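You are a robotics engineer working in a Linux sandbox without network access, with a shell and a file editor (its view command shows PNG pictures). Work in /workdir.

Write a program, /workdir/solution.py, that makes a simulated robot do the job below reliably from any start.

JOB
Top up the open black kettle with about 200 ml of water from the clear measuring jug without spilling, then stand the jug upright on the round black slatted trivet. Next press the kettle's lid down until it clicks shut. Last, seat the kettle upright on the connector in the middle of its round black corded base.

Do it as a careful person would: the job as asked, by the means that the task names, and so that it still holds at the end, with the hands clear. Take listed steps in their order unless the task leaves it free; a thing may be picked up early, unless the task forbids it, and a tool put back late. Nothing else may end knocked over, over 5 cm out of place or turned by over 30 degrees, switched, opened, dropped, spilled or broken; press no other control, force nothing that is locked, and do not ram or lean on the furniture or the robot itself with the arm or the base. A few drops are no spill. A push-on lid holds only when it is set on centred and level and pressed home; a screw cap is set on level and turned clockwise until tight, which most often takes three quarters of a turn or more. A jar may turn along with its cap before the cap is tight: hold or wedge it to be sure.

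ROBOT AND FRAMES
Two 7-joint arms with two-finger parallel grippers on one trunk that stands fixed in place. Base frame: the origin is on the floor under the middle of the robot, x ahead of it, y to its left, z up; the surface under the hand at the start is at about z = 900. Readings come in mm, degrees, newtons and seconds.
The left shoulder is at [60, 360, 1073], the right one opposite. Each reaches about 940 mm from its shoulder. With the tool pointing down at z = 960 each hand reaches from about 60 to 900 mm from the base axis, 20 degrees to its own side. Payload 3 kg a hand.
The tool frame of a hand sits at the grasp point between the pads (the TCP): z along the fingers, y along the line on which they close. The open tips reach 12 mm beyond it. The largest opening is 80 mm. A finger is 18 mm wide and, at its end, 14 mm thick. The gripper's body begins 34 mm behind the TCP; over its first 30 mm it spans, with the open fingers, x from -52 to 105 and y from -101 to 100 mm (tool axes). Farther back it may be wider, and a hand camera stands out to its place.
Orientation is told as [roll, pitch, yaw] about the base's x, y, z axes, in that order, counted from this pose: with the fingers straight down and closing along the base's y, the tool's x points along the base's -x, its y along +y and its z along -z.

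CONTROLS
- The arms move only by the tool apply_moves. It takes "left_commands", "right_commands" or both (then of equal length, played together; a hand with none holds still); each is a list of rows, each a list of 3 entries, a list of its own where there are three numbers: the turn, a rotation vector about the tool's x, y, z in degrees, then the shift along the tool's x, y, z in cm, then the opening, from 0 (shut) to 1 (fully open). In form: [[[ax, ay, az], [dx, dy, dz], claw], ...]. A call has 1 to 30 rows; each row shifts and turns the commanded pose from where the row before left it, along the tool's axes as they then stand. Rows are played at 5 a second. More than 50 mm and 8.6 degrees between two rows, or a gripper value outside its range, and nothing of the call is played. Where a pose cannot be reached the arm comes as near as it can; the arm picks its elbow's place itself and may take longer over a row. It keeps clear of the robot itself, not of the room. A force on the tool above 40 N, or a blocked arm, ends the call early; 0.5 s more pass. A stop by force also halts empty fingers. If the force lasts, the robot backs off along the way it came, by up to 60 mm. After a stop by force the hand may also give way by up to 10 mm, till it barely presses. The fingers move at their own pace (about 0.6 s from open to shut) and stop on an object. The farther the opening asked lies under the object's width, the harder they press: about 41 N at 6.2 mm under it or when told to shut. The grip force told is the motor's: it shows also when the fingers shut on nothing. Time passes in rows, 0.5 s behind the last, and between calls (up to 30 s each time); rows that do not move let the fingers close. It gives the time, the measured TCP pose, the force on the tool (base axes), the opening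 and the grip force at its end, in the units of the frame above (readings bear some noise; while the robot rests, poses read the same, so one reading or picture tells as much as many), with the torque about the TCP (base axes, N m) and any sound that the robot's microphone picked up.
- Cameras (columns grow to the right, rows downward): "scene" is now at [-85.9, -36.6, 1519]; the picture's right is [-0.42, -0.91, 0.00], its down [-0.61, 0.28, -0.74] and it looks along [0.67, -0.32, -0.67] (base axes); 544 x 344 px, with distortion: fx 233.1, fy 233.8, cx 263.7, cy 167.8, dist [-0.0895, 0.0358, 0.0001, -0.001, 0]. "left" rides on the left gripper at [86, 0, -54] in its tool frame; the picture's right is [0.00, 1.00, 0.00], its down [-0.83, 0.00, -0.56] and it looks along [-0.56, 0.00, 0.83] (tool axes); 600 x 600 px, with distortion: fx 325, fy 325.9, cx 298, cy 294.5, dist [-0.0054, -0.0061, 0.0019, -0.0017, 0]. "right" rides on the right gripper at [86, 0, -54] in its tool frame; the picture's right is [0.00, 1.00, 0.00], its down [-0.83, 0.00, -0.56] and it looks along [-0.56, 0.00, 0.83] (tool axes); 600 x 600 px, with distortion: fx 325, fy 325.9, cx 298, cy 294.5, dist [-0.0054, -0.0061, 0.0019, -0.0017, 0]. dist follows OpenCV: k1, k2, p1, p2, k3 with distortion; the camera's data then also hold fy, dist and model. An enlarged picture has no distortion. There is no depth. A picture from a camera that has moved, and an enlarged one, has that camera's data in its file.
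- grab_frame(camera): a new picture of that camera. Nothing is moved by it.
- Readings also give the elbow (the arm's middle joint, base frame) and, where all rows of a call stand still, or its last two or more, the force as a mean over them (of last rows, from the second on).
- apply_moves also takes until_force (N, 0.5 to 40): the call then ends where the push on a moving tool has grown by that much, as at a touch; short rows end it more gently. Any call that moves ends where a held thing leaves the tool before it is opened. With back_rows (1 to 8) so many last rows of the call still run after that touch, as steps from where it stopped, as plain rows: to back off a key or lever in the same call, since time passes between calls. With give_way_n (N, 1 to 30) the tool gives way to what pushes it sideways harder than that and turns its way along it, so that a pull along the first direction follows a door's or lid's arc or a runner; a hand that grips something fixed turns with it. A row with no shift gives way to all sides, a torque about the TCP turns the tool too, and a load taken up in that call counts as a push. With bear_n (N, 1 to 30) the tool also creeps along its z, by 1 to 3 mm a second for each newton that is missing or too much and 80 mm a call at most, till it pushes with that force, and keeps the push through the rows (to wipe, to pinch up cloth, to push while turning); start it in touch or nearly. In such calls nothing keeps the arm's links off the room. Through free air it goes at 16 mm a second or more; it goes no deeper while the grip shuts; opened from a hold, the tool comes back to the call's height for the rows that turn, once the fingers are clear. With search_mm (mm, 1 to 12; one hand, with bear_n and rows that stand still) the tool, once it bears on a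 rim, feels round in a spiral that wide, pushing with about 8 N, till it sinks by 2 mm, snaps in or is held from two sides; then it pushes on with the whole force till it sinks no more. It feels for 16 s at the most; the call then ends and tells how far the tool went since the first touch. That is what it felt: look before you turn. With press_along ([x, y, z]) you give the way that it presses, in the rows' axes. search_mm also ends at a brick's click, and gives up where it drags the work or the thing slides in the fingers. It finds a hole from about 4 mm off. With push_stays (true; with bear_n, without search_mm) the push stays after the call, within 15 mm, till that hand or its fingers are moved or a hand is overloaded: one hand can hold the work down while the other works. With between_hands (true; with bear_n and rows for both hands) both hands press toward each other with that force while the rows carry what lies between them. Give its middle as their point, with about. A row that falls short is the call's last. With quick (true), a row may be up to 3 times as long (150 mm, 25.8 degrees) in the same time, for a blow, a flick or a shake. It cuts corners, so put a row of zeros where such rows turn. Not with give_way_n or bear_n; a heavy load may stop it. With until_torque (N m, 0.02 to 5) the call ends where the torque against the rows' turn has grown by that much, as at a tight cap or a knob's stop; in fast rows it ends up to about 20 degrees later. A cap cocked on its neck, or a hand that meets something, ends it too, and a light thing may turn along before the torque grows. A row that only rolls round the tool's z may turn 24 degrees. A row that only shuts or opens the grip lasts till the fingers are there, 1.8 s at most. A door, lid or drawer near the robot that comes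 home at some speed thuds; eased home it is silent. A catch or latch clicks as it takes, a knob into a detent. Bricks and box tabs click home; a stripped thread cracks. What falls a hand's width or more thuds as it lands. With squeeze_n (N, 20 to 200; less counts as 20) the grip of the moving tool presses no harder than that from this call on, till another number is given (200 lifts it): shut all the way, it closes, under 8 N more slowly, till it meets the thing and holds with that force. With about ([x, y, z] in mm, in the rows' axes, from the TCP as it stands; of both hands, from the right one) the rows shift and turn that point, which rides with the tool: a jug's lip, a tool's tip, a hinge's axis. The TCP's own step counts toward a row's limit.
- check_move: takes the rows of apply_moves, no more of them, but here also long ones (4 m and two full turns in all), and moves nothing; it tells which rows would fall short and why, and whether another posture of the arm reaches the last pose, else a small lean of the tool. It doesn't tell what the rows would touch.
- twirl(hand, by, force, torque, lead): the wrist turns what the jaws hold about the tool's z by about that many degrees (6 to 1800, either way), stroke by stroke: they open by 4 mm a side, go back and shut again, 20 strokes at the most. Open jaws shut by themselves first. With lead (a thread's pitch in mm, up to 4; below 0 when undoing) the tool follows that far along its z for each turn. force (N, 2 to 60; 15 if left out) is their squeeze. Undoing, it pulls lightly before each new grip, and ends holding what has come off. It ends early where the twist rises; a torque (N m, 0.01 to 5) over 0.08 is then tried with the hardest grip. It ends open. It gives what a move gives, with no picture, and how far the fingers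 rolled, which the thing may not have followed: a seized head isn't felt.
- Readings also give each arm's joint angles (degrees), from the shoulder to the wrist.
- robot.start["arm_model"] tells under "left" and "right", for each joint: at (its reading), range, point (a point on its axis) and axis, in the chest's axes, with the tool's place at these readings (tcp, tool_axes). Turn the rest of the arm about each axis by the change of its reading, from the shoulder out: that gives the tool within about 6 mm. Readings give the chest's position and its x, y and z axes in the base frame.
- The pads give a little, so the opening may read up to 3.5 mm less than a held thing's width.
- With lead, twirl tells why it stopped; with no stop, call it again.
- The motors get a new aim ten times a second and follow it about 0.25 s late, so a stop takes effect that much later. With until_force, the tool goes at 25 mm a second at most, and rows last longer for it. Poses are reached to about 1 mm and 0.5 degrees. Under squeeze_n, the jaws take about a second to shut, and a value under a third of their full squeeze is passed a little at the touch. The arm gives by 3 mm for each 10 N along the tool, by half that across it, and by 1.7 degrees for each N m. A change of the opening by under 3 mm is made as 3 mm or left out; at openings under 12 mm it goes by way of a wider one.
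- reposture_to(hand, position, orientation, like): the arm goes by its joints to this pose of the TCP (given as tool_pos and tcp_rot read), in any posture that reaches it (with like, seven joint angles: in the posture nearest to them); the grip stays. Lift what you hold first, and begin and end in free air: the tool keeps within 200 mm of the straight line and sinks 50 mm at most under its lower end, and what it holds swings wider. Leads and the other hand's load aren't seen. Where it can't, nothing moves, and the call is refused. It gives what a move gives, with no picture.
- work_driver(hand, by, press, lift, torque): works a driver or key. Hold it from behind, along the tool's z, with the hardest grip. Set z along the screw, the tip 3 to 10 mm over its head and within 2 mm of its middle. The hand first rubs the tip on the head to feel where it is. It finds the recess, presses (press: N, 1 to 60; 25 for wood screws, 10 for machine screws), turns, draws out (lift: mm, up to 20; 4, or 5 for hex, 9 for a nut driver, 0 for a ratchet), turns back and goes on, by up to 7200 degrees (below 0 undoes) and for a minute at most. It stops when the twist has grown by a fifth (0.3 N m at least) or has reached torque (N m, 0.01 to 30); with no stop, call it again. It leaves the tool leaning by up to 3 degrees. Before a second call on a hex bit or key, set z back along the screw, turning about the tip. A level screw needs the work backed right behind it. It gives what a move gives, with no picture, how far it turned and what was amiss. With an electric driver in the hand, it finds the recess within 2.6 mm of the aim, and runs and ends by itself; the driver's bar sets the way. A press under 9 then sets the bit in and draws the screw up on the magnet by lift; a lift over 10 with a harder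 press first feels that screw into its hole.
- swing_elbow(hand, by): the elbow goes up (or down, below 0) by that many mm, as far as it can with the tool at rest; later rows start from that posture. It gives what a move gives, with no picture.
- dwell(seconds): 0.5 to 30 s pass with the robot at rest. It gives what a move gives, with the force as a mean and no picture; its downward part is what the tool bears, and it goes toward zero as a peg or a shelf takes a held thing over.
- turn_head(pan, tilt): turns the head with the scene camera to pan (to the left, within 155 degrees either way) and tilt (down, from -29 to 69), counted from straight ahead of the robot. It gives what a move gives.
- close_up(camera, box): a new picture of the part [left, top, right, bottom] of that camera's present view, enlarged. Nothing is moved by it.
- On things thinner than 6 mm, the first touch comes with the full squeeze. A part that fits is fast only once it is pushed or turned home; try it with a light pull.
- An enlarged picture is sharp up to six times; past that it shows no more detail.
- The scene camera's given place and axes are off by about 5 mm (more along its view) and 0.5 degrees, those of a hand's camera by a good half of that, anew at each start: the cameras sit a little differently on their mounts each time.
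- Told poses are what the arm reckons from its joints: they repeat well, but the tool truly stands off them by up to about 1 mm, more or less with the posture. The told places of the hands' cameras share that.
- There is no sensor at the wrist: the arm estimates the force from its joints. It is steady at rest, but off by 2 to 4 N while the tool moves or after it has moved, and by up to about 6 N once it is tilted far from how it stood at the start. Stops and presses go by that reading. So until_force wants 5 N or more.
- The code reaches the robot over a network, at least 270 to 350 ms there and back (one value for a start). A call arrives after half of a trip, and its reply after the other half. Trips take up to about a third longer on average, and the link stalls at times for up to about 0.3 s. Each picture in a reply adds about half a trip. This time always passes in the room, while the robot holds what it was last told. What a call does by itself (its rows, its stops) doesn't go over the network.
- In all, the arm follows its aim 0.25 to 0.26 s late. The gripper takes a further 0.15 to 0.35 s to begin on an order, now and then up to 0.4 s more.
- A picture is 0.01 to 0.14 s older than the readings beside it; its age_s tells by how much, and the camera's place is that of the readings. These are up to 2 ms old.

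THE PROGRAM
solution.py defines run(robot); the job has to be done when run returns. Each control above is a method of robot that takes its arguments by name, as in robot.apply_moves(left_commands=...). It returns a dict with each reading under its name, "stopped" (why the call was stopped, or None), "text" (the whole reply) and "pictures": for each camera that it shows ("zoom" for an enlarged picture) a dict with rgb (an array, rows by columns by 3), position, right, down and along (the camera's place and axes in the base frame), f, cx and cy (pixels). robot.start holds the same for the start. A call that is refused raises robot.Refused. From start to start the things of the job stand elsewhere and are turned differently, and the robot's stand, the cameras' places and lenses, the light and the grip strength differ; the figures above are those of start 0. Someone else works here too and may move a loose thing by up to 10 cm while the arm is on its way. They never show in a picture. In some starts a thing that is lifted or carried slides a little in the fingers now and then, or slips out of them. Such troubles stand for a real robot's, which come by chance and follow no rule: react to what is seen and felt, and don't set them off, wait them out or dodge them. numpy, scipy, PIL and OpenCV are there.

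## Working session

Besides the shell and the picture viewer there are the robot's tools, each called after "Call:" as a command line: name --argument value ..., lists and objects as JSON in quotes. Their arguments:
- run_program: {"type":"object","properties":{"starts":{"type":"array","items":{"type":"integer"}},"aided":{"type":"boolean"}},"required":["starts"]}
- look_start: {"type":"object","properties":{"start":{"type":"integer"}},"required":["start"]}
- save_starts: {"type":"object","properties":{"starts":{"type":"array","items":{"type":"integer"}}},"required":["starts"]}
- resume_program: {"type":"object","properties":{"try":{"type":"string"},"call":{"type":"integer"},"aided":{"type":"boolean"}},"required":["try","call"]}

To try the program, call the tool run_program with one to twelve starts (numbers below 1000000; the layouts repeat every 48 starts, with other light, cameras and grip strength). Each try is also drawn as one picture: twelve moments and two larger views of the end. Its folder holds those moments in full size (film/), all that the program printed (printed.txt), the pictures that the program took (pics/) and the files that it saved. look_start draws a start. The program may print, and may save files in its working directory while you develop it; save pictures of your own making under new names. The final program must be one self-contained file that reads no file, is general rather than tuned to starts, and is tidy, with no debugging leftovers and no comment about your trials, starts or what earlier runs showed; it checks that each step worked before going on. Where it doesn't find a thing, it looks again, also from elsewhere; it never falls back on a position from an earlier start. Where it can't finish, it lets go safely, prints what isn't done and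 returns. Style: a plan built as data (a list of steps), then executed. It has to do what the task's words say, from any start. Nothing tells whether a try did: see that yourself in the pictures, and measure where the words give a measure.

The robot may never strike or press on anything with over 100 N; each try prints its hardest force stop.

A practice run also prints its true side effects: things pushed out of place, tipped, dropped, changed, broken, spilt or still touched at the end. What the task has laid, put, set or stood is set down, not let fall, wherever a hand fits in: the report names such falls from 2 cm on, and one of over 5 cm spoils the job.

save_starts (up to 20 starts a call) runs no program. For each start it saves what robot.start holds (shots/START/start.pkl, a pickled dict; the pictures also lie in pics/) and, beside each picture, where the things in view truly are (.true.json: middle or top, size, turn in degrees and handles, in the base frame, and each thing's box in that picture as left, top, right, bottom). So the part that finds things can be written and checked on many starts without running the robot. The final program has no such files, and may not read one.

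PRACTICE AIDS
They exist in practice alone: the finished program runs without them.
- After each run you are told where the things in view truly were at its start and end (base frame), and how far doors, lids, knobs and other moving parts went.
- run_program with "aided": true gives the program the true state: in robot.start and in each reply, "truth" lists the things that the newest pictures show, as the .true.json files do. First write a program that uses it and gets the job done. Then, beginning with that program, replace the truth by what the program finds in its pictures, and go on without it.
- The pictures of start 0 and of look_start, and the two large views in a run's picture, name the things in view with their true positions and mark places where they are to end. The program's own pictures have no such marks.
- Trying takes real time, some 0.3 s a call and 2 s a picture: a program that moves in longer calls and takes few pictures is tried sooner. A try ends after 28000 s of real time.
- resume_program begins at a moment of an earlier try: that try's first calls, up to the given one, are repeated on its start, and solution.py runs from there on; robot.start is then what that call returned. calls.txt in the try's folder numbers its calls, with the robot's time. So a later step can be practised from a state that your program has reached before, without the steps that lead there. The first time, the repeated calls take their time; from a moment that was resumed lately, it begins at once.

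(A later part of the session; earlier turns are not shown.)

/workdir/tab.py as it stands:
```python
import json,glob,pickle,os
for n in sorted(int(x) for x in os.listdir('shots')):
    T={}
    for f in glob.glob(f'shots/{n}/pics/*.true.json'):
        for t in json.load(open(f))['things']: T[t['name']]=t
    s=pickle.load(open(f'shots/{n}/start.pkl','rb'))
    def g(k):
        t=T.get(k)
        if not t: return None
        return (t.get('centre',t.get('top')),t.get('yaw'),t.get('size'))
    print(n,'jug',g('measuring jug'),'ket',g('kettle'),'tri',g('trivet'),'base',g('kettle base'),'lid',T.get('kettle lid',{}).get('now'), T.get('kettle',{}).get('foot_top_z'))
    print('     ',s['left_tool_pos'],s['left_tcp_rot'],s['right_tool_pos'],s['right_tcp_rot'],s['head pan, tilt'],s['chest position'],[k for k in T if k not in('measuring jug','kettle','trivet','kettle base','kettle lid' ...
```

```bash
cd /workdir; python3 tab.py | tail -28; cat > mont.py <<'E'
import sys,pickle,cv2,numpy as np,os
def sheet(ns,out):
    rows=[]
    for n in ns:
        s=pickle.load(open(f'shots/{n}/start.pkl','rb'))['pictures']
        a=cv2.resize(s['scene']['rgb'],(633,400));b=cv2.resize(s['left']['rgb'],(400,400),interpolation=cv2.INTER_AREA)[::-1,::-1];c=cv2.resize(s['right']['rgb'],(400,400),interpolation=cv2.INTER_AREA)[::-1,::-1]
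        r=np.hstack([a,b,c]).copy();cv2.putText(r,str(n),(5,30),0,1,(255,255,0),2);rows.append(r)
    cv2.imwrite(out,np.vstack(rows)[...,::-1])
if __name__=='__main__':
    sheet([int(x) for x in sys.argv[2:]],sys.argv[1])
E
mkdir -p v; python3 mont.py v/a.png 1 2 3 4; python3 mont.py v/b.png 13 17 33 26
```

```text
34 jug ([323.0, -388.0, 972.0], 136.0, [173.0, 120.0, 145.0]) ket ([303.0, -79.0, 998.0], -120.0, [219.0, 156.0, 196.0]) tri ([656.0, -262.0, 918.0], 0.0, [122.0, 122.0]) base ([719.0, 286.0, 920.0], -124.0, [20.0, 20.0]) lid 81.8 [900.0, 1096.0]
      [398.3, 100.1, 1385.3] [0.0, 0.0, 0.0] [391.0, -286.8, 1344.2] [0.0, 0.0, 0.0] [-8.1, 47.9] [-0.0, 0.1, 1073.0] [] None
35 jug ([378.0, -185.0, 972.0], -6.0, [173.0, 120.0, 145.0]) ket ([488.0, 42.0, 998.0], 119.0, [219.0, 156.0, 196.0]) tri ([600.0, -240.0, 918.0], -90.0, [122.0, 122.0]) base ([880.0, 265.0, 917.0], -166.0, [20.0, 20.0]) lid 81.8 [900.0, 1096.0]
      [440.4, 203.7, 1409.8] [0.0, 0.0, 0.0] [483.0, -241.5, 1367.0] [0.0, 0.0, 0.0] [-14.1, 39.2] [-0.0, -0.2, 1073.2] [] None
36 jug ([300.0, -98.0, 972.0], 37.0, [173.0, 120.0, 145.0]) ket ([372.0, 130.0, 998.0], 170.0, [219.0, 156.0, 196.0]) tri ([560.0, -154.0, 918.0], -124.0, [122.0, 122.0]) base ([848.0, 358.0, 917.0], 40.0, [20.0, 20.0]) lid 81.8 [900.0, 1096.0]
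      [440.7, 333.8, 1377.0] [0.0, 0.0, 0.0] [573.4, -360.1, 1306.4] [0.0, 0.0, 0.0] [8.3, 49.5] [0.2, 0.2, 1072.9] ['duck piece', 'tap spout', 'hob power key', 'minus key'] [474.0, -390.0, 905.0]
37 jug ([517.0, -327.0, 972.0], -88.0, [173.0, 120.0, 145.0]) ket ([571.0, 211.0, 998.0], 171.0, [219.0, 156.0, 196.0]) tri ([723.0, -70.0, 918.0], -2.0, [122.0, 122.0]) base ([1056.0, 442.0, 917.0], -111.0, [20.0, 20.0]) lid 81.8 [900.0, 1096.0]
      [486.4, 304.7, 1368.8] [0.0, 0.0, 0.0] [478.4, -79.2, 1352.4] [0.0, 0.0, 0.0] [-7.8, 40.2] [0.1, -0.0, 1073.0] [] None
38 jug ([381.0, -437.0, 972.0], -90.0, [173.0, 120.0, 145.0]) ket ([421.0, 112.0, 998.0], -177.0, [219.0, 156.0, 196.0]) tri ([514.0, -210.0, 909.0], -65.0, [180.0, 180.0, 18.0]) base ([701.0, 241.0, 917.0], -96.0, [20.0, 20.0]) lid 81.8 [900.0, 1096.0]
      [499.9, 253.1, 1387.3] [0.0, 0.0, 0.0] [502.6, -122.8, 1339.6] [0.0, 0.0, 0.1] [-17.9, 47.0] [-0.1, -0.1, 1072.9] ['tap spout'] None
39 jug ([401.0, -277.0, 972.0], -53.0, [173.0, 120.0, 145.0]) ket ([510.0, 114.0, 998.0], -114.0, [219.0, 156.0, 196.0]) tri ([650.0, -190.0, 918.0], -90.0, [122.0, 122.0]) base ([911.0, 341.0, 917.0], -38.0, [20.0, 20.0]) lid 81.8 [900.0, 1096.0]
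      [524.8, 338.4, 1377.7] [0.0, 0.1, 0.0] [487.8, -180.9, 1380.0] [0.0, 0.0, 0.1] [-5.2, 37.3] [-0.1, -0.1, 1073.1] ['tap spout'] None
40 jug ([335.0, -276.0, 972.0], 79.0, [173.0, 120.0, 145.0]) ket ([424.0, 77.0, 998.0], -101.0, [219.0, 156.0, 196.0]) tri ([592.0, -171.0, 918.0], -173.0, [122.0, 122.0]) base ([946.0, 306.0, 906.0], -80.0, [20.0, 20.0]) lid 81.8 [900.0, 1096.0]
      [502.4, 244.9, 1348.7] [0.0, 0.0, -0.1] [494.8, -148.6, 1372.3] [-0.1, 0.1, 0.1] [-9.2, 41.1] [0.1, -0.1, 1072.9] ['tap spout'] None
41 jug ([396.0, -127.0, 972.0], 68.0, [173.0, 120.0, 145.0]) ket ([409.0, 104.0, 998.0], 166.0, [219.0, 156.0, 196.0]) tri ([600.0, -190.0, 918.0], -90.0, [122.0, 122.0]) base ([906.0, 342.0, 917.0], -146.0, [20.0, 20.0]) lid 81.8 [900.0, 1096.0]
      [462.0, 317.0, 1359.7] [0.0, 0.1, 0.0] [470.8, -118.4, 1366.3] [0.0, 0.0, 0.0] [8.0, 47.8] [-0.2, -0.1, 1073.0] ['tap spout'] None
42 jug ([329.0, -475.0, 972.0], 71.0, [173.0, 120.0, 145.0]) ket ([412.0, 25.0, 998.0], 112.0, [219.0, 156.0, 196.0]) tri ([599.0, -247.0, 918.0], -146.0, [122.0, 122.0]) base ([813.0, 274.0, 921.0], -152.0, [20.0, 20.0]) lid 81.8 [900.0, 1096.0]
      [395.9, 107.9, 1393.6] [0.0, 0.0, 0.0] [406.3, -265.0, 1417.1] [0.0, 0.0, 0.0] [-23.4, 41.9] [-0.0, -0.0, 1073.0] [] None
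43 jug ([319.0, -310.0, 972.0], 96.0, [173.0, 120.0, 145.0]) ket ([395.0, 120.0, 998.0], -158.0, [219.0, 156.0, 196.0]) tri ([645.0, -6.0, 918.0], -88.0, [122.0, 122.0]) base ([909.0, 292.0, 917.0], -138.0, [20.0, 20.0]) lid 81.8 [900.0, 1096.0]
      [571.5, 395.6, 1332.4] [0.0, 0.0, 0.1] [517.5, -115.2, 1345.4] [0.0, 0.0, 0.0] [1.9, 43.8] [0.0, -0.1, 1073.0] ['tap spout', 'tap lever'] None
44 jug ([325.0, -410.0, 972.0], -145.0, [173.0, 120.0, 145.0]) ket ([336.0, 149.0, 998.0], -101.0, [219.0, 156.0, 196.0]) tri ([569.0, -136.0, 918.0], 99.0, [122.0, 122.0]) base ([824.0, 344.0, 923.0], 135.0, [20.0, 20.0]) lid 81.8 [900.0, 1096.0]
      [465.5, 267.2, 1360.4] [0.0, 0.0, 0.0] [321.8, -96.4, 1434.9] [0.0, 0.0, -0.1] [-14.8, 55.7] [-0.1, -0.2, 1073.1] ['tap spout'] None
45 jug ([304.0, -350.0, 972.0], 25.0, [173.0, 120.0, 145.0]) ket ([365.0, 68.0, 998.0], -108.0, [219.0, 156.0, 196.0]) tri ([621.0, -128.0, 918.0], 22.0, [122.0, 122.0]) base ([906.0, 254.0, 917.0], 50.0, [20.0, 20.0]) lid 81.8 [900.0, 1096.0]
      [546.9, 248.7, 1348.9] [0.0, 0.0, 0.1] [385.8, -140.0, 1410.1] [0.0, 0.0, 0.0] [-19.7, 50.3] [0.1, 0.0, 1073.0] ['tap spout'] None
46 jug ([335.0, -252.0, 972.0], -152.0, [173.0, 120.0, 145.0]) ket ([373.0, 97.0, 998.0], 102.0, [219.0, 156.0, 196.0]) tri ([641.0, -219.0, 918.0], 97.0, [122.0, 122.0]) base ([910.0, 242.0, 917.0], -29.0, [20.0, 20.0]) lid 81.8 [900.0, 1096.0]
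      [444.1, 196.0, 1397.3] [0.0, 0.0, 0.0] [385.4, -141.6, 1419.0] [0.0, 0.0, -0.1] [-6.6, 37.9] [-0.0, 0.2, 1073.0] [] None
47 jug ([306.0, -278.0, 972.0], -89.0, [173.0, 120.0, 145.0]) ket ([293.0, 55.0, 998.0], 94.0, [219.0, 156.0, 196.0]) tri ([576.0, -167.0, 918.0], -150.0, [122.0, 122.0]) base ([729.0, 215.0, 917.0], -50.0, [20.0, 20.0]) lid 81.8 [900.0, 1096.0]
      [517.7, 181.7, 1344.1] [0.0, 0.1, 0.0] [451.3, -177.8, 1380.0] [0.0, 0.0, 0.0] [-19.9, 58.9] [0.1, 0.0, 1073.0] [] None
```

View /workdir/v/a.png

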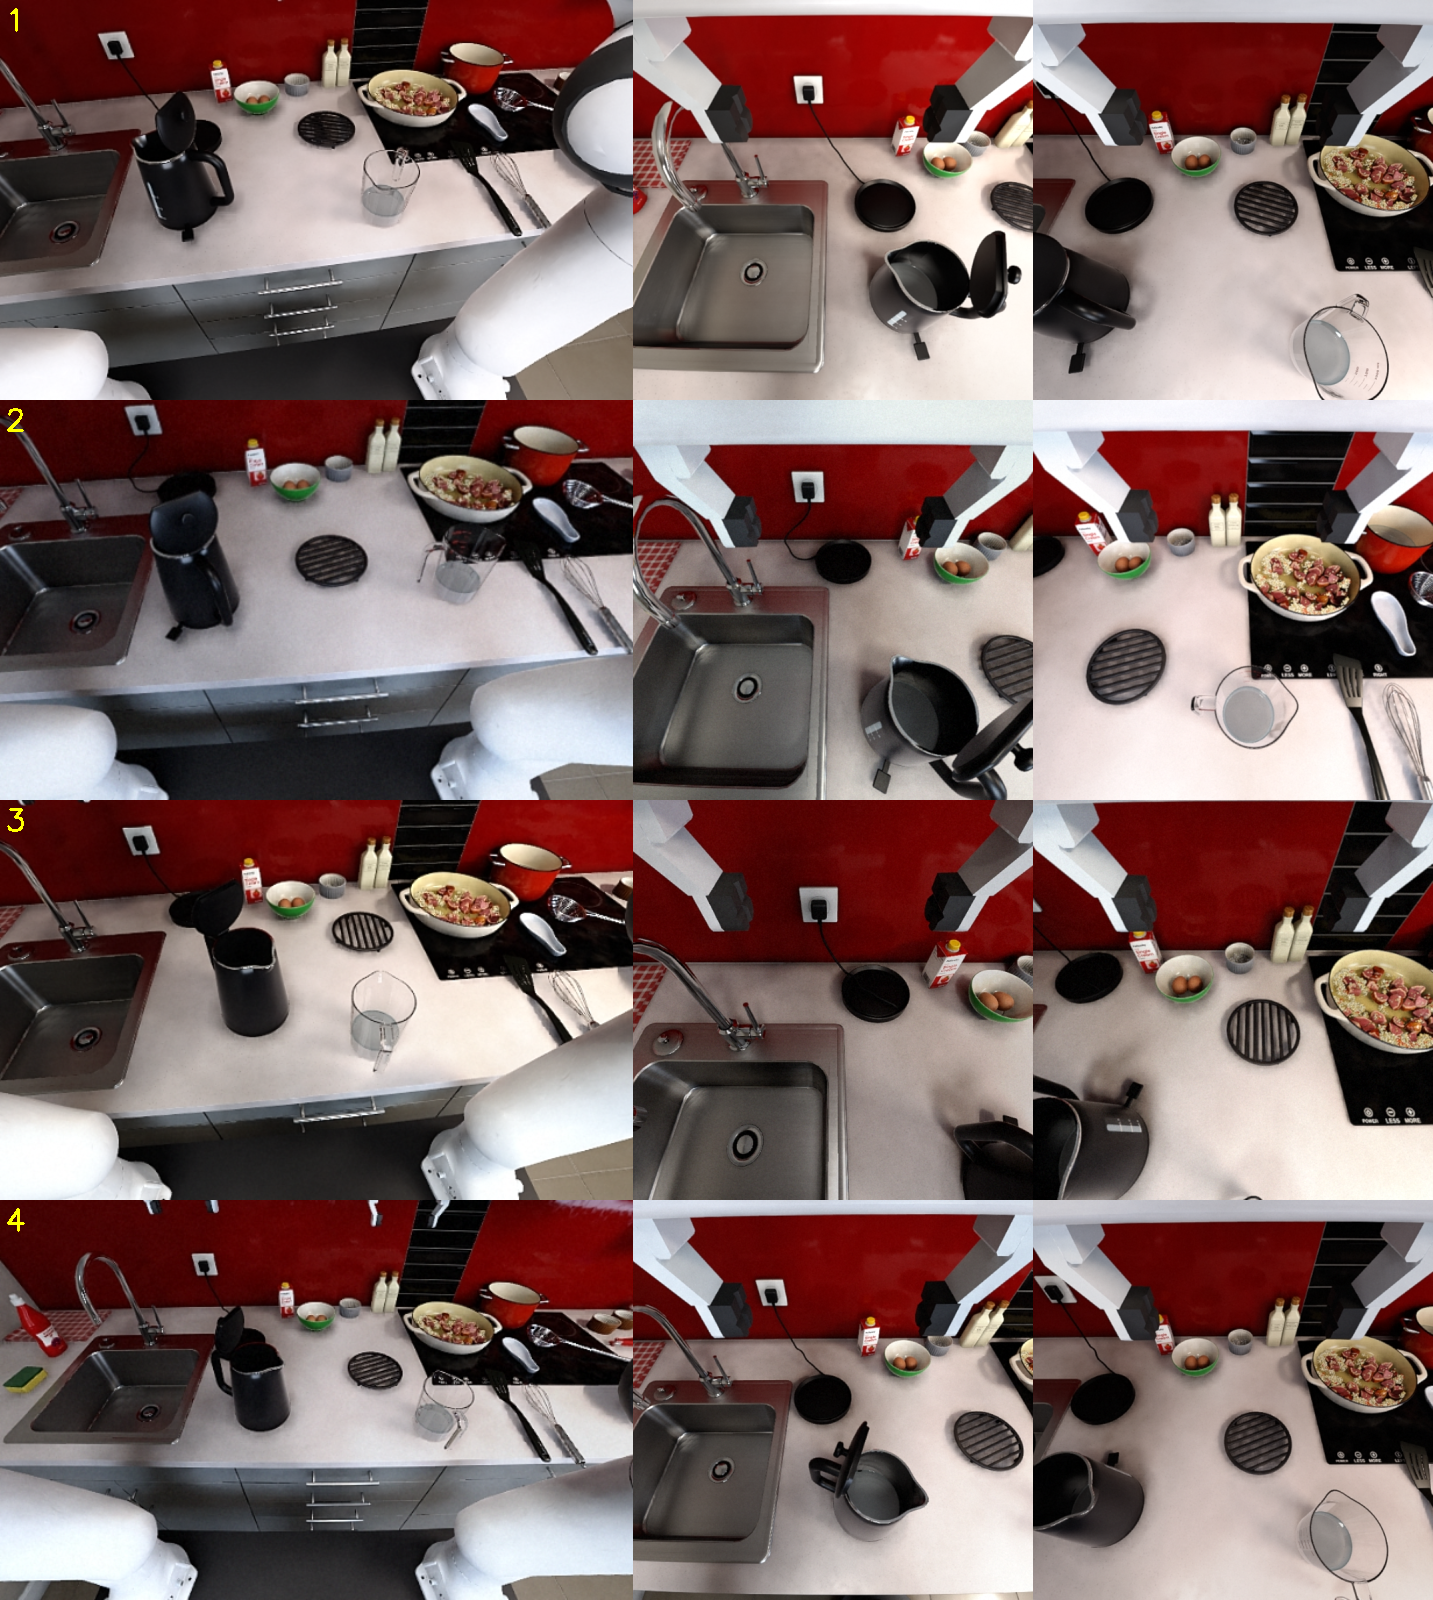

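View /workdir/v/b.png

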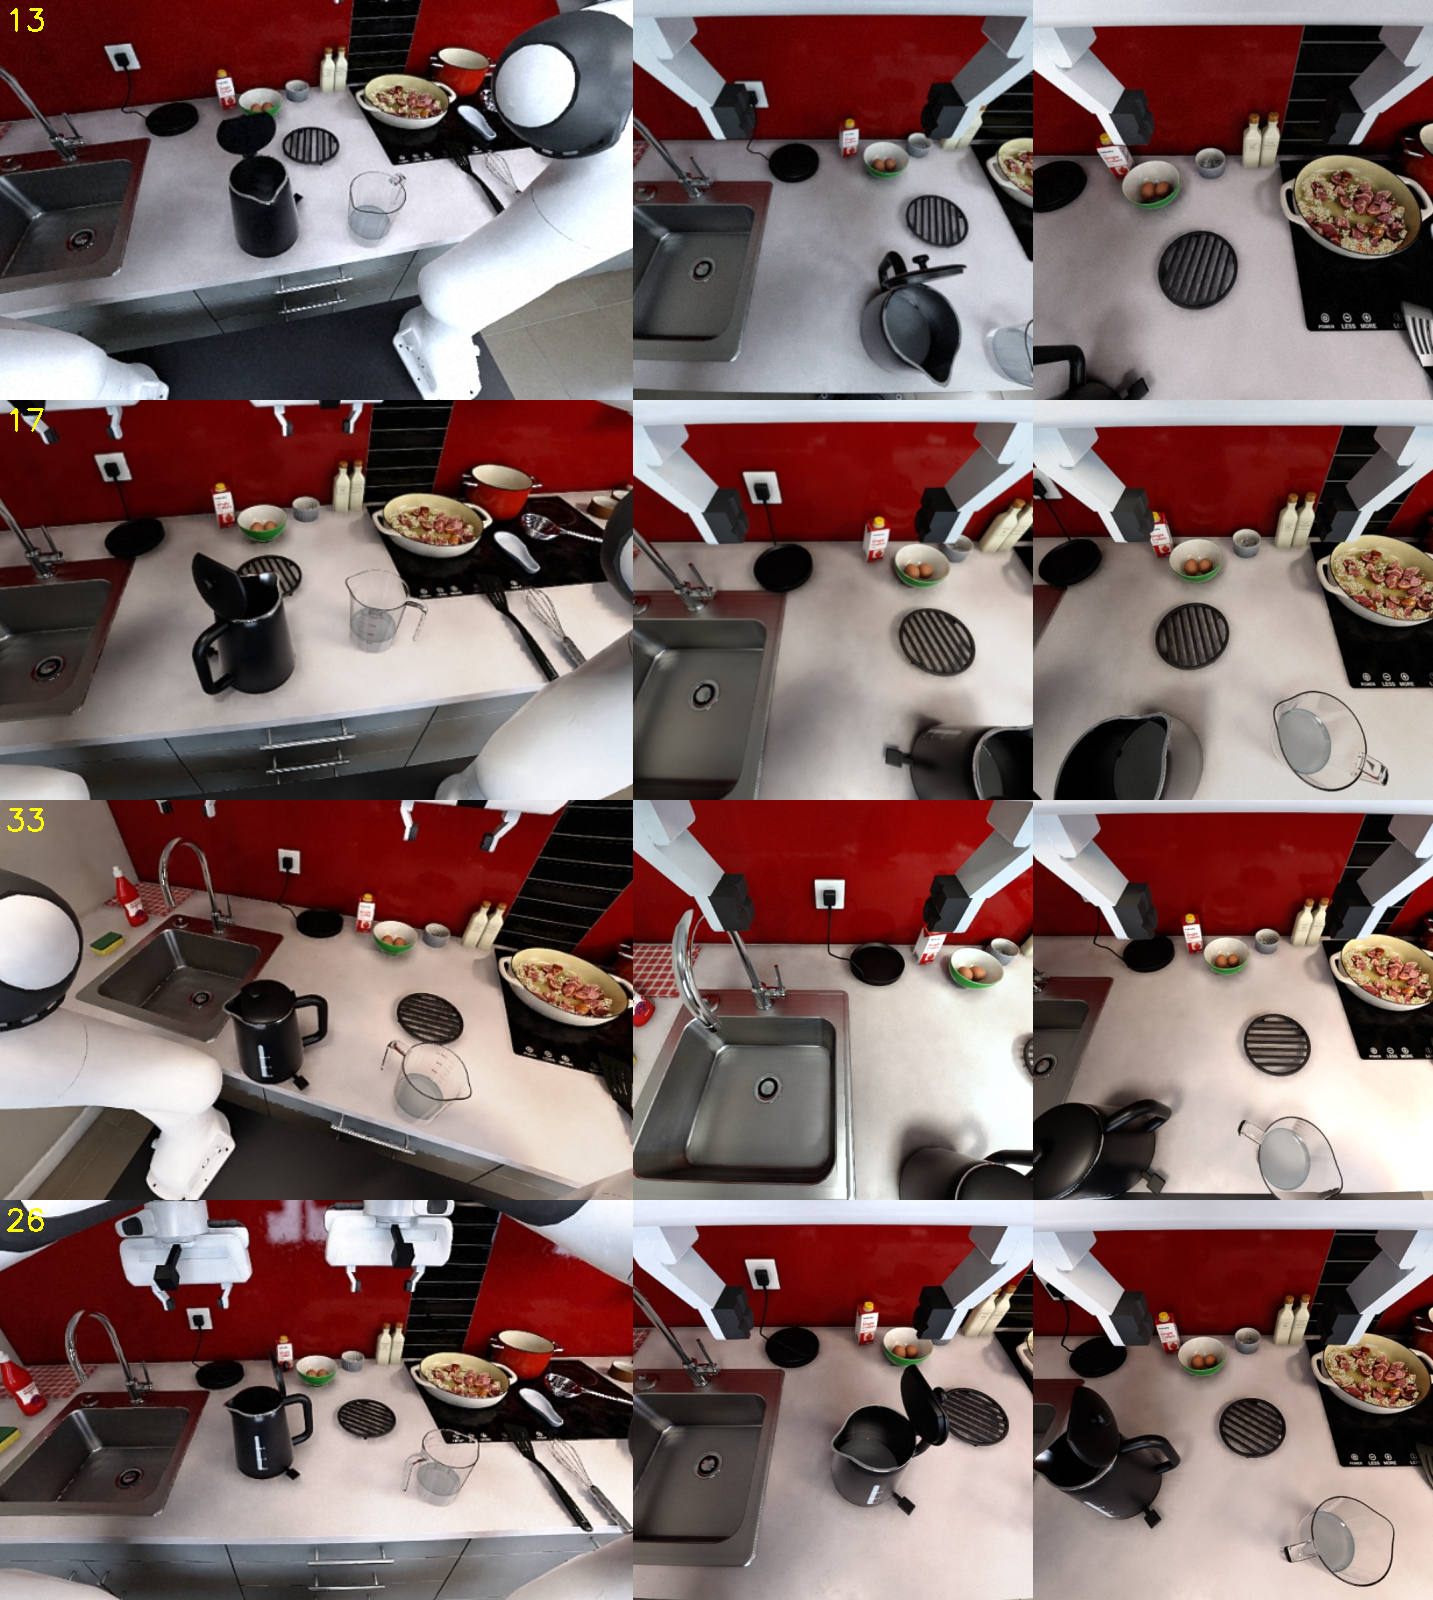

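```bash
cd /workdir; for n in 13 17 26 33 7 3 15; do echo == $n; python3 - <<E
import json,glob
T={}
for f in glob.glob('shots/$n/pics/*.true.json'):
    for t in json.load(open(f))['things']: T[t['name']]=t
for t in T.values(): print(t)
E
done; python3 - <<'E'
import pickle,os
for n in sorted(int(x) for x in os.listdir('/workdir/shots')):
    s=pickle.load(open(f'/workdir/shots/{n}/start.pkl','rb'))['pictures']
    print(n,[(c,p['f'],p['cx'],p['cy'],p['rgb'].shape[:2],list(p['dist'][:2].round(3).tolist())) for c,p in s.items()], s['scene']['position'])
E
```

```text
== 13
{'name': 'measuring jug', 'centre': [300.0, -262.0, 972.0], 'size': [173.0, 120.0, 145.0], 'yaw': -59.0, 'tilt': 0, 'foot_top_z': [900.0, 1045.0], 'handles': [[342.0, -331.0, 980.0]], 'box': [-14, 12, 75, 127]}
{'name': 'kettle', 'centre': [371.0, 0.0, 998.0], 'size': [219.0, 156.0, 196.0], 'yaw': 10.0, 'tilt': 0, 'foot_top_z': [900.0, 1096.0], 'handles': [[463.0, 16.0, 1013.0]], 'box': [106, 17, 260, 224]}
{'name': 'trivet', 'centre': [628.0, -174.0, 909.0], 'size': [180.0, 180.0, 18.0], 'yaw': 167.0, 'tilt': 0, 'foot_top_z': [900.0, 918.0], 'box': [96, 226, 191, 308]}
{'name': 'kettle lid', 'centre': [392.0, 5.0, 1156.0], 'handles': [[413.0, 8.0, 1176.0]], 'moves': 'turns', 'axis': [-0.17, 0.99, 0.0], 'pivot': [401.0, 5.0, 1099.0], 'now': 81.8, 'shut_open': [0.0, 82.0], 'box': [99, 166, 227, 219]}
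{'name': 'kettle base', 'top': [869.0, 276.0, 906.0], 'size': [20.0, 20.0], 'yaw': -115.0}
== 17
{'name': 'measuring jug', 'centre': [398.0, -232.0, 972.0], 'size': [173.0, 120.0, 145.0], 'yaw': -120.0, 'tilt': 0, 'foot_top_z': [900.0, 1045.0], 'handles': [[358.0, -302.0, 980.0]]}
{'name': 'kettle', 'centre': [341.0, 59.0, 998.0], 'size': [219.0, 156.0, 196.0], 'yaw': 137.0, 'tilt': 0, 'foot_top_z': [900.0, 1096.0], 'handles': [[272.0, 123.0, 1013.0]], 'box': [-14, -17, 186, 116]}
{'name': 'trivet', 'top': [626.0, 5.0, 918.0], 'size': [122.0, 122.0], 'yaw': -163.0}
{'name': 'kettle lid', 'centre': [325.0, 74.0, 1156.0], 'handles': [[310.0, 88.0, 1176.0]], 'moves': 'turns', 'axis': [-0.68, -0.73, 0.0], 'pivot': [319.0, 80.0, 1099.0], 'now': 81.8, 'shut_open': [0.0, 82.0], 'box': [-10, -14, 76, 10]}
{'name': 'kettle base', 'top': [868.0, 410.0, 923.0], 'size': [20.0, 20.0], 'yaw': 139.0}
== 26
{'name': 'measuring jug', 'centre': [393.0, -302.0, 972.0], 'size': [173.0, 120.0, 145.0], 'yaw': 103.0, 'tilt': 0, 'foot_top_z': [900.0, 1045.0], 'handles': [[375.0, -223.0, 980.0]]}
{'name': 'kettle', 'centre': [522.0, 84.0, 998.0], 'size': [219.0, 156.0, 196.0], 'yaw': -75.0, 'tilt': 0, 'foot_top_z': [900.0, 1096.0], 'handles': [[547.0, -7.0, 1013.0]], 'box': [153, 139, 305, 294]}
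{'name': 'trivet', 'top': [661.0, -187.0, 918.0], 'size': [122.0, 122.0], 'yaw': -124.0}
{'name': 'kettle lid', 'centre': [528.0, 63.0, 1156.0], 'handles': [[533.0, 42.0, 1176.0]], 'moves': 'turns', 'axis': [0.97, 0.26, 0.0], 'pivot': [530.0, 55.0, 1099.0], 'now': 81.8, 'shut_open': [0.0, 82.0], 'box': [126, 231, 199, 354]}
{'name': 'kettle base', 'top': [933.0, 326.0, 906.0], 'size': [20.0, 20.0], 'yaw': -45.0}
== 33
{'name': 'measuring jug', 'centre': [247.0, -100.0, 972.0], 'size': [173.0, 120.0, 145.0], 'yaw': 61.0, 'tilt': 0, 'foot_top_z': [900.0, 1045.0], 'handles': [[286.0, -30.0, 980.0]]}
{'name': 'kettle', 'centre': [267.0, 204.0, 998.0], 'size': [219.0, 156.0, 196.0], 'yaw': -60.0, 'tilt': 0, 'foot_top_z': [900.0, 1096.0], 'handles': [[314.0, 124.0, 1013.0]], 'box': [-13, -17, 202, 81]}
{'name': 'trivet', 'top': [494.0, -131.0, 918.0], 'size': [122.0, 122.0], 'yaw': -91.0}
{'name': 'kettle lid', 'centre': [253.0, 229.0, 1099.0], 'handles': [[245.0, 243.0, 1122.0]], 'moves': 'turns', 'axis': [0.86, 0.51, 0.0], 'pivot': [282.0, 179.0, 1099.0], 'now': -0.0, 'shut_open': [0.0, 82.0], 'box': [-12, -15, 113, 56]}
{'name': 'kettle base', 'top': [846.0, 293.0, 917.0], 'size': [20.0, 20.0], 'yaw': 46.0}
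{'name': 'tap spout', 'centre': [612.0, 640.0, 1172.0], 'handles': [[500.0, 640.0, 1136.0]], 'moves': 'turns', 'axis': [0.0, 0.0, 1.0], 'pivot': [690.0, 640.0, 992.0], 'now': 0.0, 'shut_open': [0.0, 60.0], 'box': [407, 250, 542, 448]}
== 7
{'name': 'measuring jug', 'centre': [391.0, -209.0, 972.0], 'size': [173.0, 120.0, 145.0], 'yaw': 122.0, 'tilt': 0, 'foot_top_z': [900.0, 1045.0], 'handles': [[349.0, -140.0, 980.0]]}
{'name': 'kettle', 'centre': [450.0, 172.0, 998.0], 'size': [219.0, 156.0, 196.0], 'yaw': 161.0, 'tilt': 0, 'foot_top_z': [900.0, 1096.0], 'handles': [[362.0, 204.0, 1013.0]], 'box': [80, 59, 245, 280]}
{'name': 'trivet', 'top': [673.0, -143.0, 918.0], 'size': [122.0, 122.0], 'yaw': 13.0}
{'name': 'kettle lid', 'centre': [430.0, 179.0, 1156.0], 'handles': [[410.0, 187.0, 1176.0]], 'moves': 'turns', 'axis': [-0.33, -0.94, 0.0], 'pivot': [422.0, 182.0, 1099.0], 'now': 81.8, 'shut_open': [0.0, 82.0], 'box': [11, 139, 194, 228]}
{'name': 'kettle base', 'top': [766.0, 294.0, 917.0], 'size': [20.0, 20.0], 'yaw': 18.0}
{'name': 'kettle switch', 'centre': [460.0, 271.0, 922.0], 'handles': [[459.0, 276.0, 926.0]], 'moves': 'turns', 'axis': [-0.98, -0.18, 0.0], 'pivot': [467.0, 233.0, 922.0], 'now': 0.0, 'shut_open': [0.0, 14.0], 'box': [240, 144, 276, 167]}
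== 3
{'name': 'measuring jug', 'centre': [279.0, -183.0, 972.0], 'size': [173.0, 120.0, 145.0], 'yaw': 171.0, 'tilt': 0, 'foot_top_z': [900.0, 1045.0], 'handles': [[199.0, -170.0, 980.0]]}
{'name': 'kettle', 'centre': [428.0, 90.0, 998.0], 'size': [219.0, 156.0, 196.0], 'yaw': 43.0, 'tilt': 0, 'foot_top_z': [900.0, 1096.0], 'handles': [[497.0, 154.0, 1013.0]], 'box': [-14, -16, 121, 120]}
{'name': 'trivet', 'top': [657.0, -240.0, 918.0], 'size': [122.0, 122.0], 'yaw': 177.0}
{'name': 'kettle lid', 'centre': [444.0, 105.0, 1156.0], 'handles': [[459.0, 119.0, 1176.0]], 'moves': 'turns', 'axis': [-0.68, 0.73, 0.0], 'pivot': [450.0, 111.0, 1099.0], 'now': 81.8, 'shut_open': [0.0, 82.0]}
{'name': 'kettle base', 'top': [830.0, 255.0, 917.0], 'size': [20.0, 20.0], 'yaw': 140.0}
{'name': 'tap spout', 'centre': [612.0, 590.0, 1172.0], 'handles': [[500.0, 590.0, 1136.0]], 'moves': 'turns', 'axis': [0.0, 0.0, 1.0], 'pivot': [690.0, 590.0, 992.0], 'now': 0.0, 'shut_open': [0.0, 60.0], 'box': [452, 98, 609, 406]}
{'name': 'tap lever', 'centre': [690.0, 530.0, 972.0], 'handles': [[690.0, 525.0, 1038.0]], 'moves': 'turns', 'axis': [0.0, -1.0, 0.0], 'pivot': [690.0, 544.0, 952.0], 'now': 0.0, 'shut_open': [0.0, 40.0], 'box': [401, 241, 435, 296]}
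{'name': 'kettle base plug', 'centre': [938.0, 400.0, 1090.0], 'size': [36.0, 40.0, 43.0], 'yaw': -90.0, 'tilt': 90, 'foot_top_z': [1070.0, 1110.0], 'box': [309, 412, 334, 450]}
== 15
{'name': 'measuring jug', 'centre': [410.0, -412.0, 972.0], 'size': [173.0, 120.0, 145.0], 'yaw': -61.0, 'tilt': 0, 'foot_top_z': [900.0, 1045.0], 'handles': [[450.0, -482.0, 980.0]]}
{'name': 'kettle', 'centre': [462.0, 195.0, 998.0], 'size': [219.0, 156.0, 196.0], 'yaw': 122.0, 'tilt': 0, 'foot_top_z': [900.0, 1096.0], 'handles': [[413.0, 274.0, 1013.0]], 'box': [50, -12, 287, 183]}
{'name': 'trivet', 'top': [607.0, -146.0, 918.0], 'size': [122.0, 122.0], 'yaw': 69.0}
{'name': 'kettle lid', 'centre': [450.0, 213.0, 1156.0], 'handles': [[439.0, 231.0, 1176.0]], 'moves': 'turns', 'axis': [-0.85, -0.52, 0.0], 'pivot': [446.0, 220.0, 1099.0], 'now': 81.8, 'shut_open': [0.0, 82.0], 'box': [38, -17, 225, 156]}
{'name': 'kettle base', 'top': [945.0, 327.0, 917.0], 'size': [20.0, 20.0], 'yaw': -58.0}
{'name': 'kettle switch', 'centre': [531.0, 266.0, 922.0], 'handles': [[534.0, 270.0, 926.0]], 'moves': 'turns', 'axis': [-0.88, 0.48, 0.0], 'pivot': [513.0, 231.0, 922.0], 'now': 0.0, 'shut_open': [0.0, 14.0], 'box': [248, 124, 287, 156]}
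{'name': 'tap spout', 'centre': [712.0, 640.0, 1172.0], 'handles': [[600.0, 640.0, 1136.0]], 'moves': 'turns', 'axis': [0.0, 0.0, 1.0], 'pivot': [790.0, 640.0, 992.0], 'now': 0.0, 'shut_open': [0.0, 60.0], 'box': [501, 320, 609, 452]}
0 [('scene', 233.1, 263.7, 167.8, (344, 544), [-0.09, 0.036]), ('right', 325.0, 298.0, 294.5, (600, 600), [-0.005, -0.006]), ('left', 325.0, 298.0, 294.5, (600, 600), [-0.005, -0.006])] [ -85.9  -36.6 1519. ]
1 [('scene', 279.7, 263.7, 167.8, (344, 544), [-0.09, 0.036]), ('right', 325.0, 298.0, 294.5, (600, 600), [-0.005, -0.006]), ('left', 325.0, 298.0, 294.5, (600, 600), [-0.005, -0.006])] [ -83.2  -12.3 1511. ]
2 [('scene', 299.6, 263.7, 167.8, (344, 544), [-0.09, 0.036]), ('right', 325.0, 298.0, 294.5, (600, 600), [-0.005, -0.006]), ('left', 325.0, 298.0, 294.5, (600, 600), [-0.005, -0.006])] [ -84.4   -6.3 1508.2]
3 [('scene', 277.4, 263.7, 167.8, (344, 544), [-0.09, 0.036]), ('right', 325.0, 298.0, 294.5, (600, 600), [-0.005, -0.006]), ('left', 325.0, 298.0, 294.5, (600, 600), [-0.005, -0.006])] [ -84.6   -8.5 1508.2]
4 [('scene', 240.1, 263.7, 167.8, (344, 544), [-0.09, 0.036]), ('right', 325.0, 298.0, 294.5, (600, 600), [-0.005, -0.006]), ('left', 325.0, 298.0, 294.5, (600, 600), [-0.005, -0.006])] [-8.1000e+01  1.0000e-01  1.5132e+03]
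5 [('scene', 267.8, 263.7, 167.8, (344, 544), [-0.09, 0.036]), ('right', 325.0, 298.0, 294.5, (600, 600), [-0.005, -0.006]), ('left', 325.0, 298.0, 294.5, (600, 600), [-0.005, -0.006])] [ -80.4   -8.1 1514.8]
6 [('scene', 304.5, 263.7, 167.8, (344, 544), [-0.09, 0.036]), ('right', 325.0, 298.0, 294.5, (600, 600), [-0.005, -0.006]), ('left', 325.0, 298.0, 294.5, (600, 600), [-0.005, -0.006])] [ -86.7    4.1 1504.8]
7 [('scene', 274.7, 263.7, 167.8, (344, 544), [-0.09, 0.036]), ('right', 325.0, 298.0, 294.5, (600, 600), [-0.005, -0.006]), ('left', 325.0, 298.0, 294.5, (600, 600), [-0.005, -0.006])] [ -74.8    2.8 1525.5]
8 [('scene', 223.9, 263.7, 167.8, (344, 544), [-0.09, 0.036]), ('right', 325.0, 298.0, 294.5, (600, 600), [-0.005, -0.006]), ('left', 325.0, 298.0, 294.5, (600, 600), [-0.005, -0.006])] [ -88.2  -27.2 1509.3]
9 [('scene', 279.3, 263.7, 167.8, (344, 544), [-0.09, 0.036]), ('right', 325.0, 298.0, 294.5, (600, 600), [-0.005, -0.006]), ('left', 325.0, 298.0, 294.5, (600, 600), [-0.005, -0.006])] [ -80.6  -27.7 1522.4]
10 [('scene', 307.5, 263.7, 167.8, (344, 544), [-0.09, 0.036]), ('right', 325.0, 298.0, 294.5, (600, 600), [-0.005, -0.006]), ('left', 325.0, 298.0, 294.5, (600, 600), [-0.005, -0.006])] [ -76.2  -18.1 1526.2]
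11 [('scene', 276.1, 263.7, 167.8, (344, 544), [-0.09, 0.036]), ('right', 325.0, 298.0, 294.5, (600, 600), [-0.005, -0.006]), ('left', 325.0, 298.0, 294.5, (600, 600), [-0.005, -0.006])] [ -84.8  -24.6 1513. ]
12 [('scene', 312.4, 263.7, 167.8, (344, 544), [-0.09, 0.036]), ('right', 325.0, 298.0, 294.5, (600, 600), [-0.005, -0.006]), ('left', 325.0, 298.0, 294.5, (600, 600), [-0.005, -0.006])] [ -84.9   -6.1 1507.4]
13 [('scene', 256.4, 263.7, 167.8, (344, 544), [-0.09, 0.036]), ('right', 325.0, 298.0, 294.5, (600, 600), [-0.005, -0.006]), ('left', 325.0, 298.0, 294.5, (600, 600), [-0.005, -0.006])] [ -85.1  -16.1 1509.3]
14 [('scene', 282.2, 263.7, 167.8, (344, 544), [-0.09, 0.036]), ('right', 325.0, 298.0, 294.5, (600, 600), [-0.005, -0.006]), ('left', 325.0, 298.0, 294.5, (600, 600), [-0.005, -0.006])] [ -84.4  -30.5 1517.1]
15 [('scene', 237.3, 263.7, 167.8, (344, 544), [-0.09, 0.036]), ('right', 325.0, 298.0, 294.5, (600, 600), [-0.005, -0.006]), ('left', 325.0, 298.0, 294.5, (600, 600), [-0.005, -0.006])] [ -76.1  -15.6 1525.5]
16 [('scene', 260.3, 263.7, 167.8, (344, 544), [-0.09, 0.036]), ('right', 325.0, 298.0, 294.5, (600, 600), [-0.005, -0.006]), ('left', 325.0, 298.0, 294.5, (600, 600), [-0.005, -0.006])] [ -85.   -11.9 1508.3]
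17 [('scene', 296.8, 263.7, 167.8, (344, 544), [-0.09, 0.036]), ('right', 325.0, 298.0, 294.5, (600, 600), [-0.005, -0.006]), ('left', 325.0, 298.0, 294.5, (600, 600), [-0.005, -0.006])] [ -80.2  -10.4 1515.7]
18 [('scene', 290.4, 263.7, 167.8, (344, 544), [-0.09, 0.036]), ('right', 325.0, 298.0, 294.5, (600, 600), [-0.005, -0.006]), ('left', 325.0, 298.0, 294.5, (600, 600), [-0.005, -0.006])] [ -80.6   -9.5 1514.7]
20 [('scene', 273.9, 263.7, 167.8, (344, 544), [-0.09, 0.036]), ('right', 325.0, 298.0, 294.5, (600, 600), [-0.005, -0.006]), ('left', 325.0, 298.0, 294.5, (600, 600), [-0.005, -0.006])] [ -79.3    5.6 1516.5]
21 [('scene', 258.9, 263.7, 167.8, (344, 544), [-0.09, 0.036]), ('right', 325.0, 298.0, 294.5, (600, 600), [-0.005, -0.006]), ('left', 325.0, 298.0, 294.5, (600, 600), [-0.005, -0.006])] [ -81.1  -26.4 1520.4]
22 [('scene', 244.6, 263.7, 167.8, (344, 544), [-0.09, 0.036]), ('right', 325.0, 298.0, 294.5, (600, 600), [-0.005, -0.006]), ('left', 325.0, 298.0, 294.5, (600, 600), [-0.005, -0.006])] [ -79.6  -18.  1519.2]
23 [('scene', 307.3, 263.7, 167.8, (344, 544), [-0.09, 0.036]), ('right', 325.0, 298.0, 294.5, (600, 600), [-0.005, -0.006]), ('left', 325.0, 298.0, 294.5, (600, 600), [-0.005, -0.006])] [ -86.8  -30.2 1513. ]
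24 [('scene', 252.0, 263.7, 167.8, (344, 544), [-0.09, 0.036]), ('right', 325.0, 298.0, 294.5, (600, 600), [-0.005, -0.006]), ('left', 325.0, 298.0, 294.5, (600, 600), [-0.005, -0.006])] [ -75.5  -20.5 1529.6]
25 [('scene', 274.2, 263.7, 167.8, (344, 544), [-0.09, 0.036]), ('right', 325.0, 298.0, 294.5, (600, 600), [-0.005, -0.006]), ('left', 325.0, 298.0, 294.5, (600, 600), [-0.005, -0.006])] [ -76.2   -7.6 1522.9]
26 [('scene', 268.3, 263.7, 167.8, (344, 544), [-0.09, 0.036]), ('right', 325.0, 298.0, 294.5, (600, 600), [-0.005, -0.006]), ('left', 325.0, 298.0, 294.5, (600, 600), [-0.005, -0.006])] [-7.3400e+01 -1.1000e+00  1.5288e+03]
27 [('scene', 257.6, 263.7, 167.8, (344, 544), [-0.09, 0.036]), ('right', 325.0, 298.0, 294.5, (600, 600), [-0.005, -0.006]), ('left', 325.0, 298.0, 294.5, (600, 600), [-0.005, -0.006])] [ -78.8   17.7 1520.5]
28 [('scene', 294.6, 263.7, 167.8, (344, 544), [-0.09, 0.036]), ('right', 325.0, 298.0, 294.5, (600, 600), [-0.005, -0.006]), ('left', 325.0, 298.0, 294.5, (600, 600), [-0.005, -0.006])] [ -82.4  -12.4 1512.2]
29 [('scene', 269.6, 263.7, 167.8, (344, 544), [-0.09, 0.036]), ('right', 325.0, 298.0, 294.5, (600, 600), [-0.005, -0.006]), ('left', 325.0, 298.0, 294.5, (600, 600), [-0.005, -0.006])] [ -83.3  -18.3 1512.5]
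30 [('scene', 298.8, 263.7, 167.8, (344, 544), [-0.09, 0.036]), ('right', 325.0, 298.0, 294.5, (600, 600), [-0.005, -0.006]), ('left', 325.0, 298.0, 294.5, (600, 600), [-0.005, -0.006])] [ -83.8  -21.5 1513.2]
31 [('scene', 296.0, 263.7, 167.8, (344, 544), [-0.09, 0.036]), ('right', 325.0, 298.0, 294.5, (600, 600), [-0.005, -0.006]), ('left', 325.0, 298.0, 294.5, (600, 600), [-0.005, -0.006])] [ -86.6  -26.7 1511.3]
32 [('scene', 280.9, 263.7, 167.8, (344, 544), [-0.09, 0.036]), ('right', 325.0, 298.0, 294.5, (600, 600), [-0.005, -0.006]), ('left', 325.0, 298.0, 294.5, (600, 600), [-0.005, -0.006])] [ -89.6  -12.8 1502.4]
33 [('scene', 250.0, 263.7, 167.8, (344, 544), [-0.09, 0.036]), ('right', 325.0, 298.0, 294.5, (600, 600), [-0.005, -0.006]), ('left', 325.0, 298.0, 294.5, (600, 600), [-0.005, -0.006])] [ -85.4   27.2 1513.5]
34 [('scene', 267.6, 263.7, 167.8, (344, 544), [-0.09, 0.036]), ('right', 325.0, 298.0, 294.5, (600, 600), [-0.005, -0.006]), ('left', 325.0, 298.0, 294.5, (600, 600), [-0.005, -0.006])] [ -83.5  -11.5 1510.3]
35 [('scene', 303.8, 263.7, 167.8, (344, 544), [-0.09, 0.036]), ('right', 325.0, 298.0, 294.5, (600, 600), [-0.005, -0.006]), ('left', 325.0, 298.0, 294.5, (600, 600), [-0.005, -0.006])] [ -78.3  -21.6 1523.3]
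36 [('scene', 241.3, 263.7, 167.8, (344, 544), [-0.09, 0.036]), ('right', 325.0, 298.0, 294.5, (600, 600), [-0.005, -0.006]), ('left', 325.0, 298.0, 294.5, (600, 600), [-0.005, -0.006])] [ -85.1   11.5 1508.1]
37 [('scene', 240.5, 263.7, 167.8, (344, 544), [-0.09, 0.036]), ('right', 325.0, 298.0, 294.5, (600, 600), [-0.005, -0.006]), ('left', 325.0, 298.0, 294.5, (600, 600), [-0.005, -0.006])] [ -77.3  -11.9 1521.7]
38 [('scene', 234.2, 263.7, 167.8, (344, 544), [-0.09, 0.036]), ('right', 325.0, 298.0, 294.5, (600, 600), [-0.005, -0.006]), ('left', 325.0, 298.0, 294.5, (600, 600), [-0.005, -0.006])] [ -85.8  -25.2 1511.7]
39 [('scene', 264.3, 263.7, 167.8, (344, 544), [-0.09, 0.036]), ('right', 325.0, 298.0, 294.5, (600, 600), [-0.005, -0.006]), ('left', 325.0, 298.0, 294.5, (600, 600), [-0.005, -0.006])] [ -74.8   -8.1 1526.2]
40 [('scene', 303.1, 263.7, 167.8, (344, 544), [-0.09, 0.036]), ('right', 325.0, 298.0, 294.5, (600, 600), [-0.005, -0.006]), ('left', 325.0, 298.0, 294.5, (600, 600), [-0.005, -0.006])] [ -78.2  -13.9 1520.4]
41 [('scene', 288.3, 263.7, 167.8, (344, 544), [-0.09, 0.036]), ('right', 325.0, 298.0, 294.5, (600, 600), [-0.005, -0.006]), ('left', 325.0, 298.0, 294.5, (600, 600), [-0.005, -0.006])] [ -83.4   11.3 1510.6]
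42 [('scene', 252.1, 263.7, 167.8, (344, 544), [-0.09, 0.036]), ('right', 325.0, 298.0, 294.5, (600, 600), [-0.005, -0.006]), ('left', 325.0, 298.0, 294.5, (600, 600), [-0.005, -0.006])] [ -84.7  -34.2 1519.1]
43 [('scene', 239.2, 263.7, 167.8, (344, 544), [-0.09, 0.036]), ('right', 325.0, 298.0, 294.5, (600, 600), [-0.005, -0.006]), ('left', 325.0, 298.0, 294.5, (600, 600), [-0.005, -0.006])] [ -79.2    2.8 1516.3]
44 [('scene', 251.4, 263.7, 167.8, (344, 544), [-0.09, 0.036]), ('right', 325.0, 298.0, 294.5, (600, 600), [-0.005, -0.006]), ('left', 325.0, 298.0, 294.5, (600, 600), [-0.005, -0.006])] [ -93.   -18.7 1499.9]
45 [('scene', 295.1, 263.7, 167.8, (344, 544), [-0.09, 0.036]), ('right', 325.0, 298.0, 294.5, (600, 600), [-0.005, -0.006]), ('left', 325.0, 298.0, 294.5, (600, 600), [-0.005, -0.006])] [ -89.7  -26.5 1507. ]
46 [('scene', 228.3, 263.7, 167.8, (344, 544), [-0.09, 0.036]), ('right', 325.0, 298.0, 294.5, (600, 600), [-0.005, -0.006]), ('left', 325.0, 298.0, 294.5, (600, 600), [-0.005, -0.006])] [ -75.4  -10.2 1525.2]
47 [('scene', 226.6, 263.7, 167.8, (344, 544), [-0.09, 0.036]), ('right', 325.0, 298.0, 294.5, (600, 600), [-0.005, -0.006]), ('left', 325.0, 298.0, 294.5, (600, 600), [-0.005, -0.006])] [ -98.4  -23.7 1495.8]
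```

Call:
look_start --start 33

```text
t: 0.0
left_tool_pos: [410.8, 431.2, 1388.2]
left_tcp_rot: [0.0, -0.2, 0.0]
left_ft_force: [0.0, 0.0, 0.0]
left_ft_torque: [0.0, 0.0, 0.0]
left_grip_width: 80.0
left_grasp_force: 0.1
left_joint angles: [-2.4, -26.8, -5.7, 97.6, -2.7, 108.8, -8.4]
left_elbow: [-8.8, 365.0, 1392.0]
right_tool_pos: [335.1, -18.8, 1405.2]
right_tcp_rot: [-0.1, 0.0, 0.0]
right_ft_force: [0.0, 0.0, 0.0]
right_ft_torque: [0.0, 0.0, 0.0]
right_grip_width: 80.0
right_grasp_force: 0.0
right_joint angles: [45.6, -11.0, 4.5, 80.2, 0.9, 110.8, 50.3]
right_elbow: [69.0, -341.1, 1399.0]
chest position: [0.0, -0.1, 1073.0]
chest axes: [[1.0, -0.0002, 0.0], [0.0002, 1.0, 0.0], [0.0, 0.0, 1.0]]
head pan, tilt: [19.0, 45.7]
pictures: runs/004_start33/pics/000_scene.png, runs/004_start33/pics/000_right.png, runs/004_start33/pics/000_left.png
```

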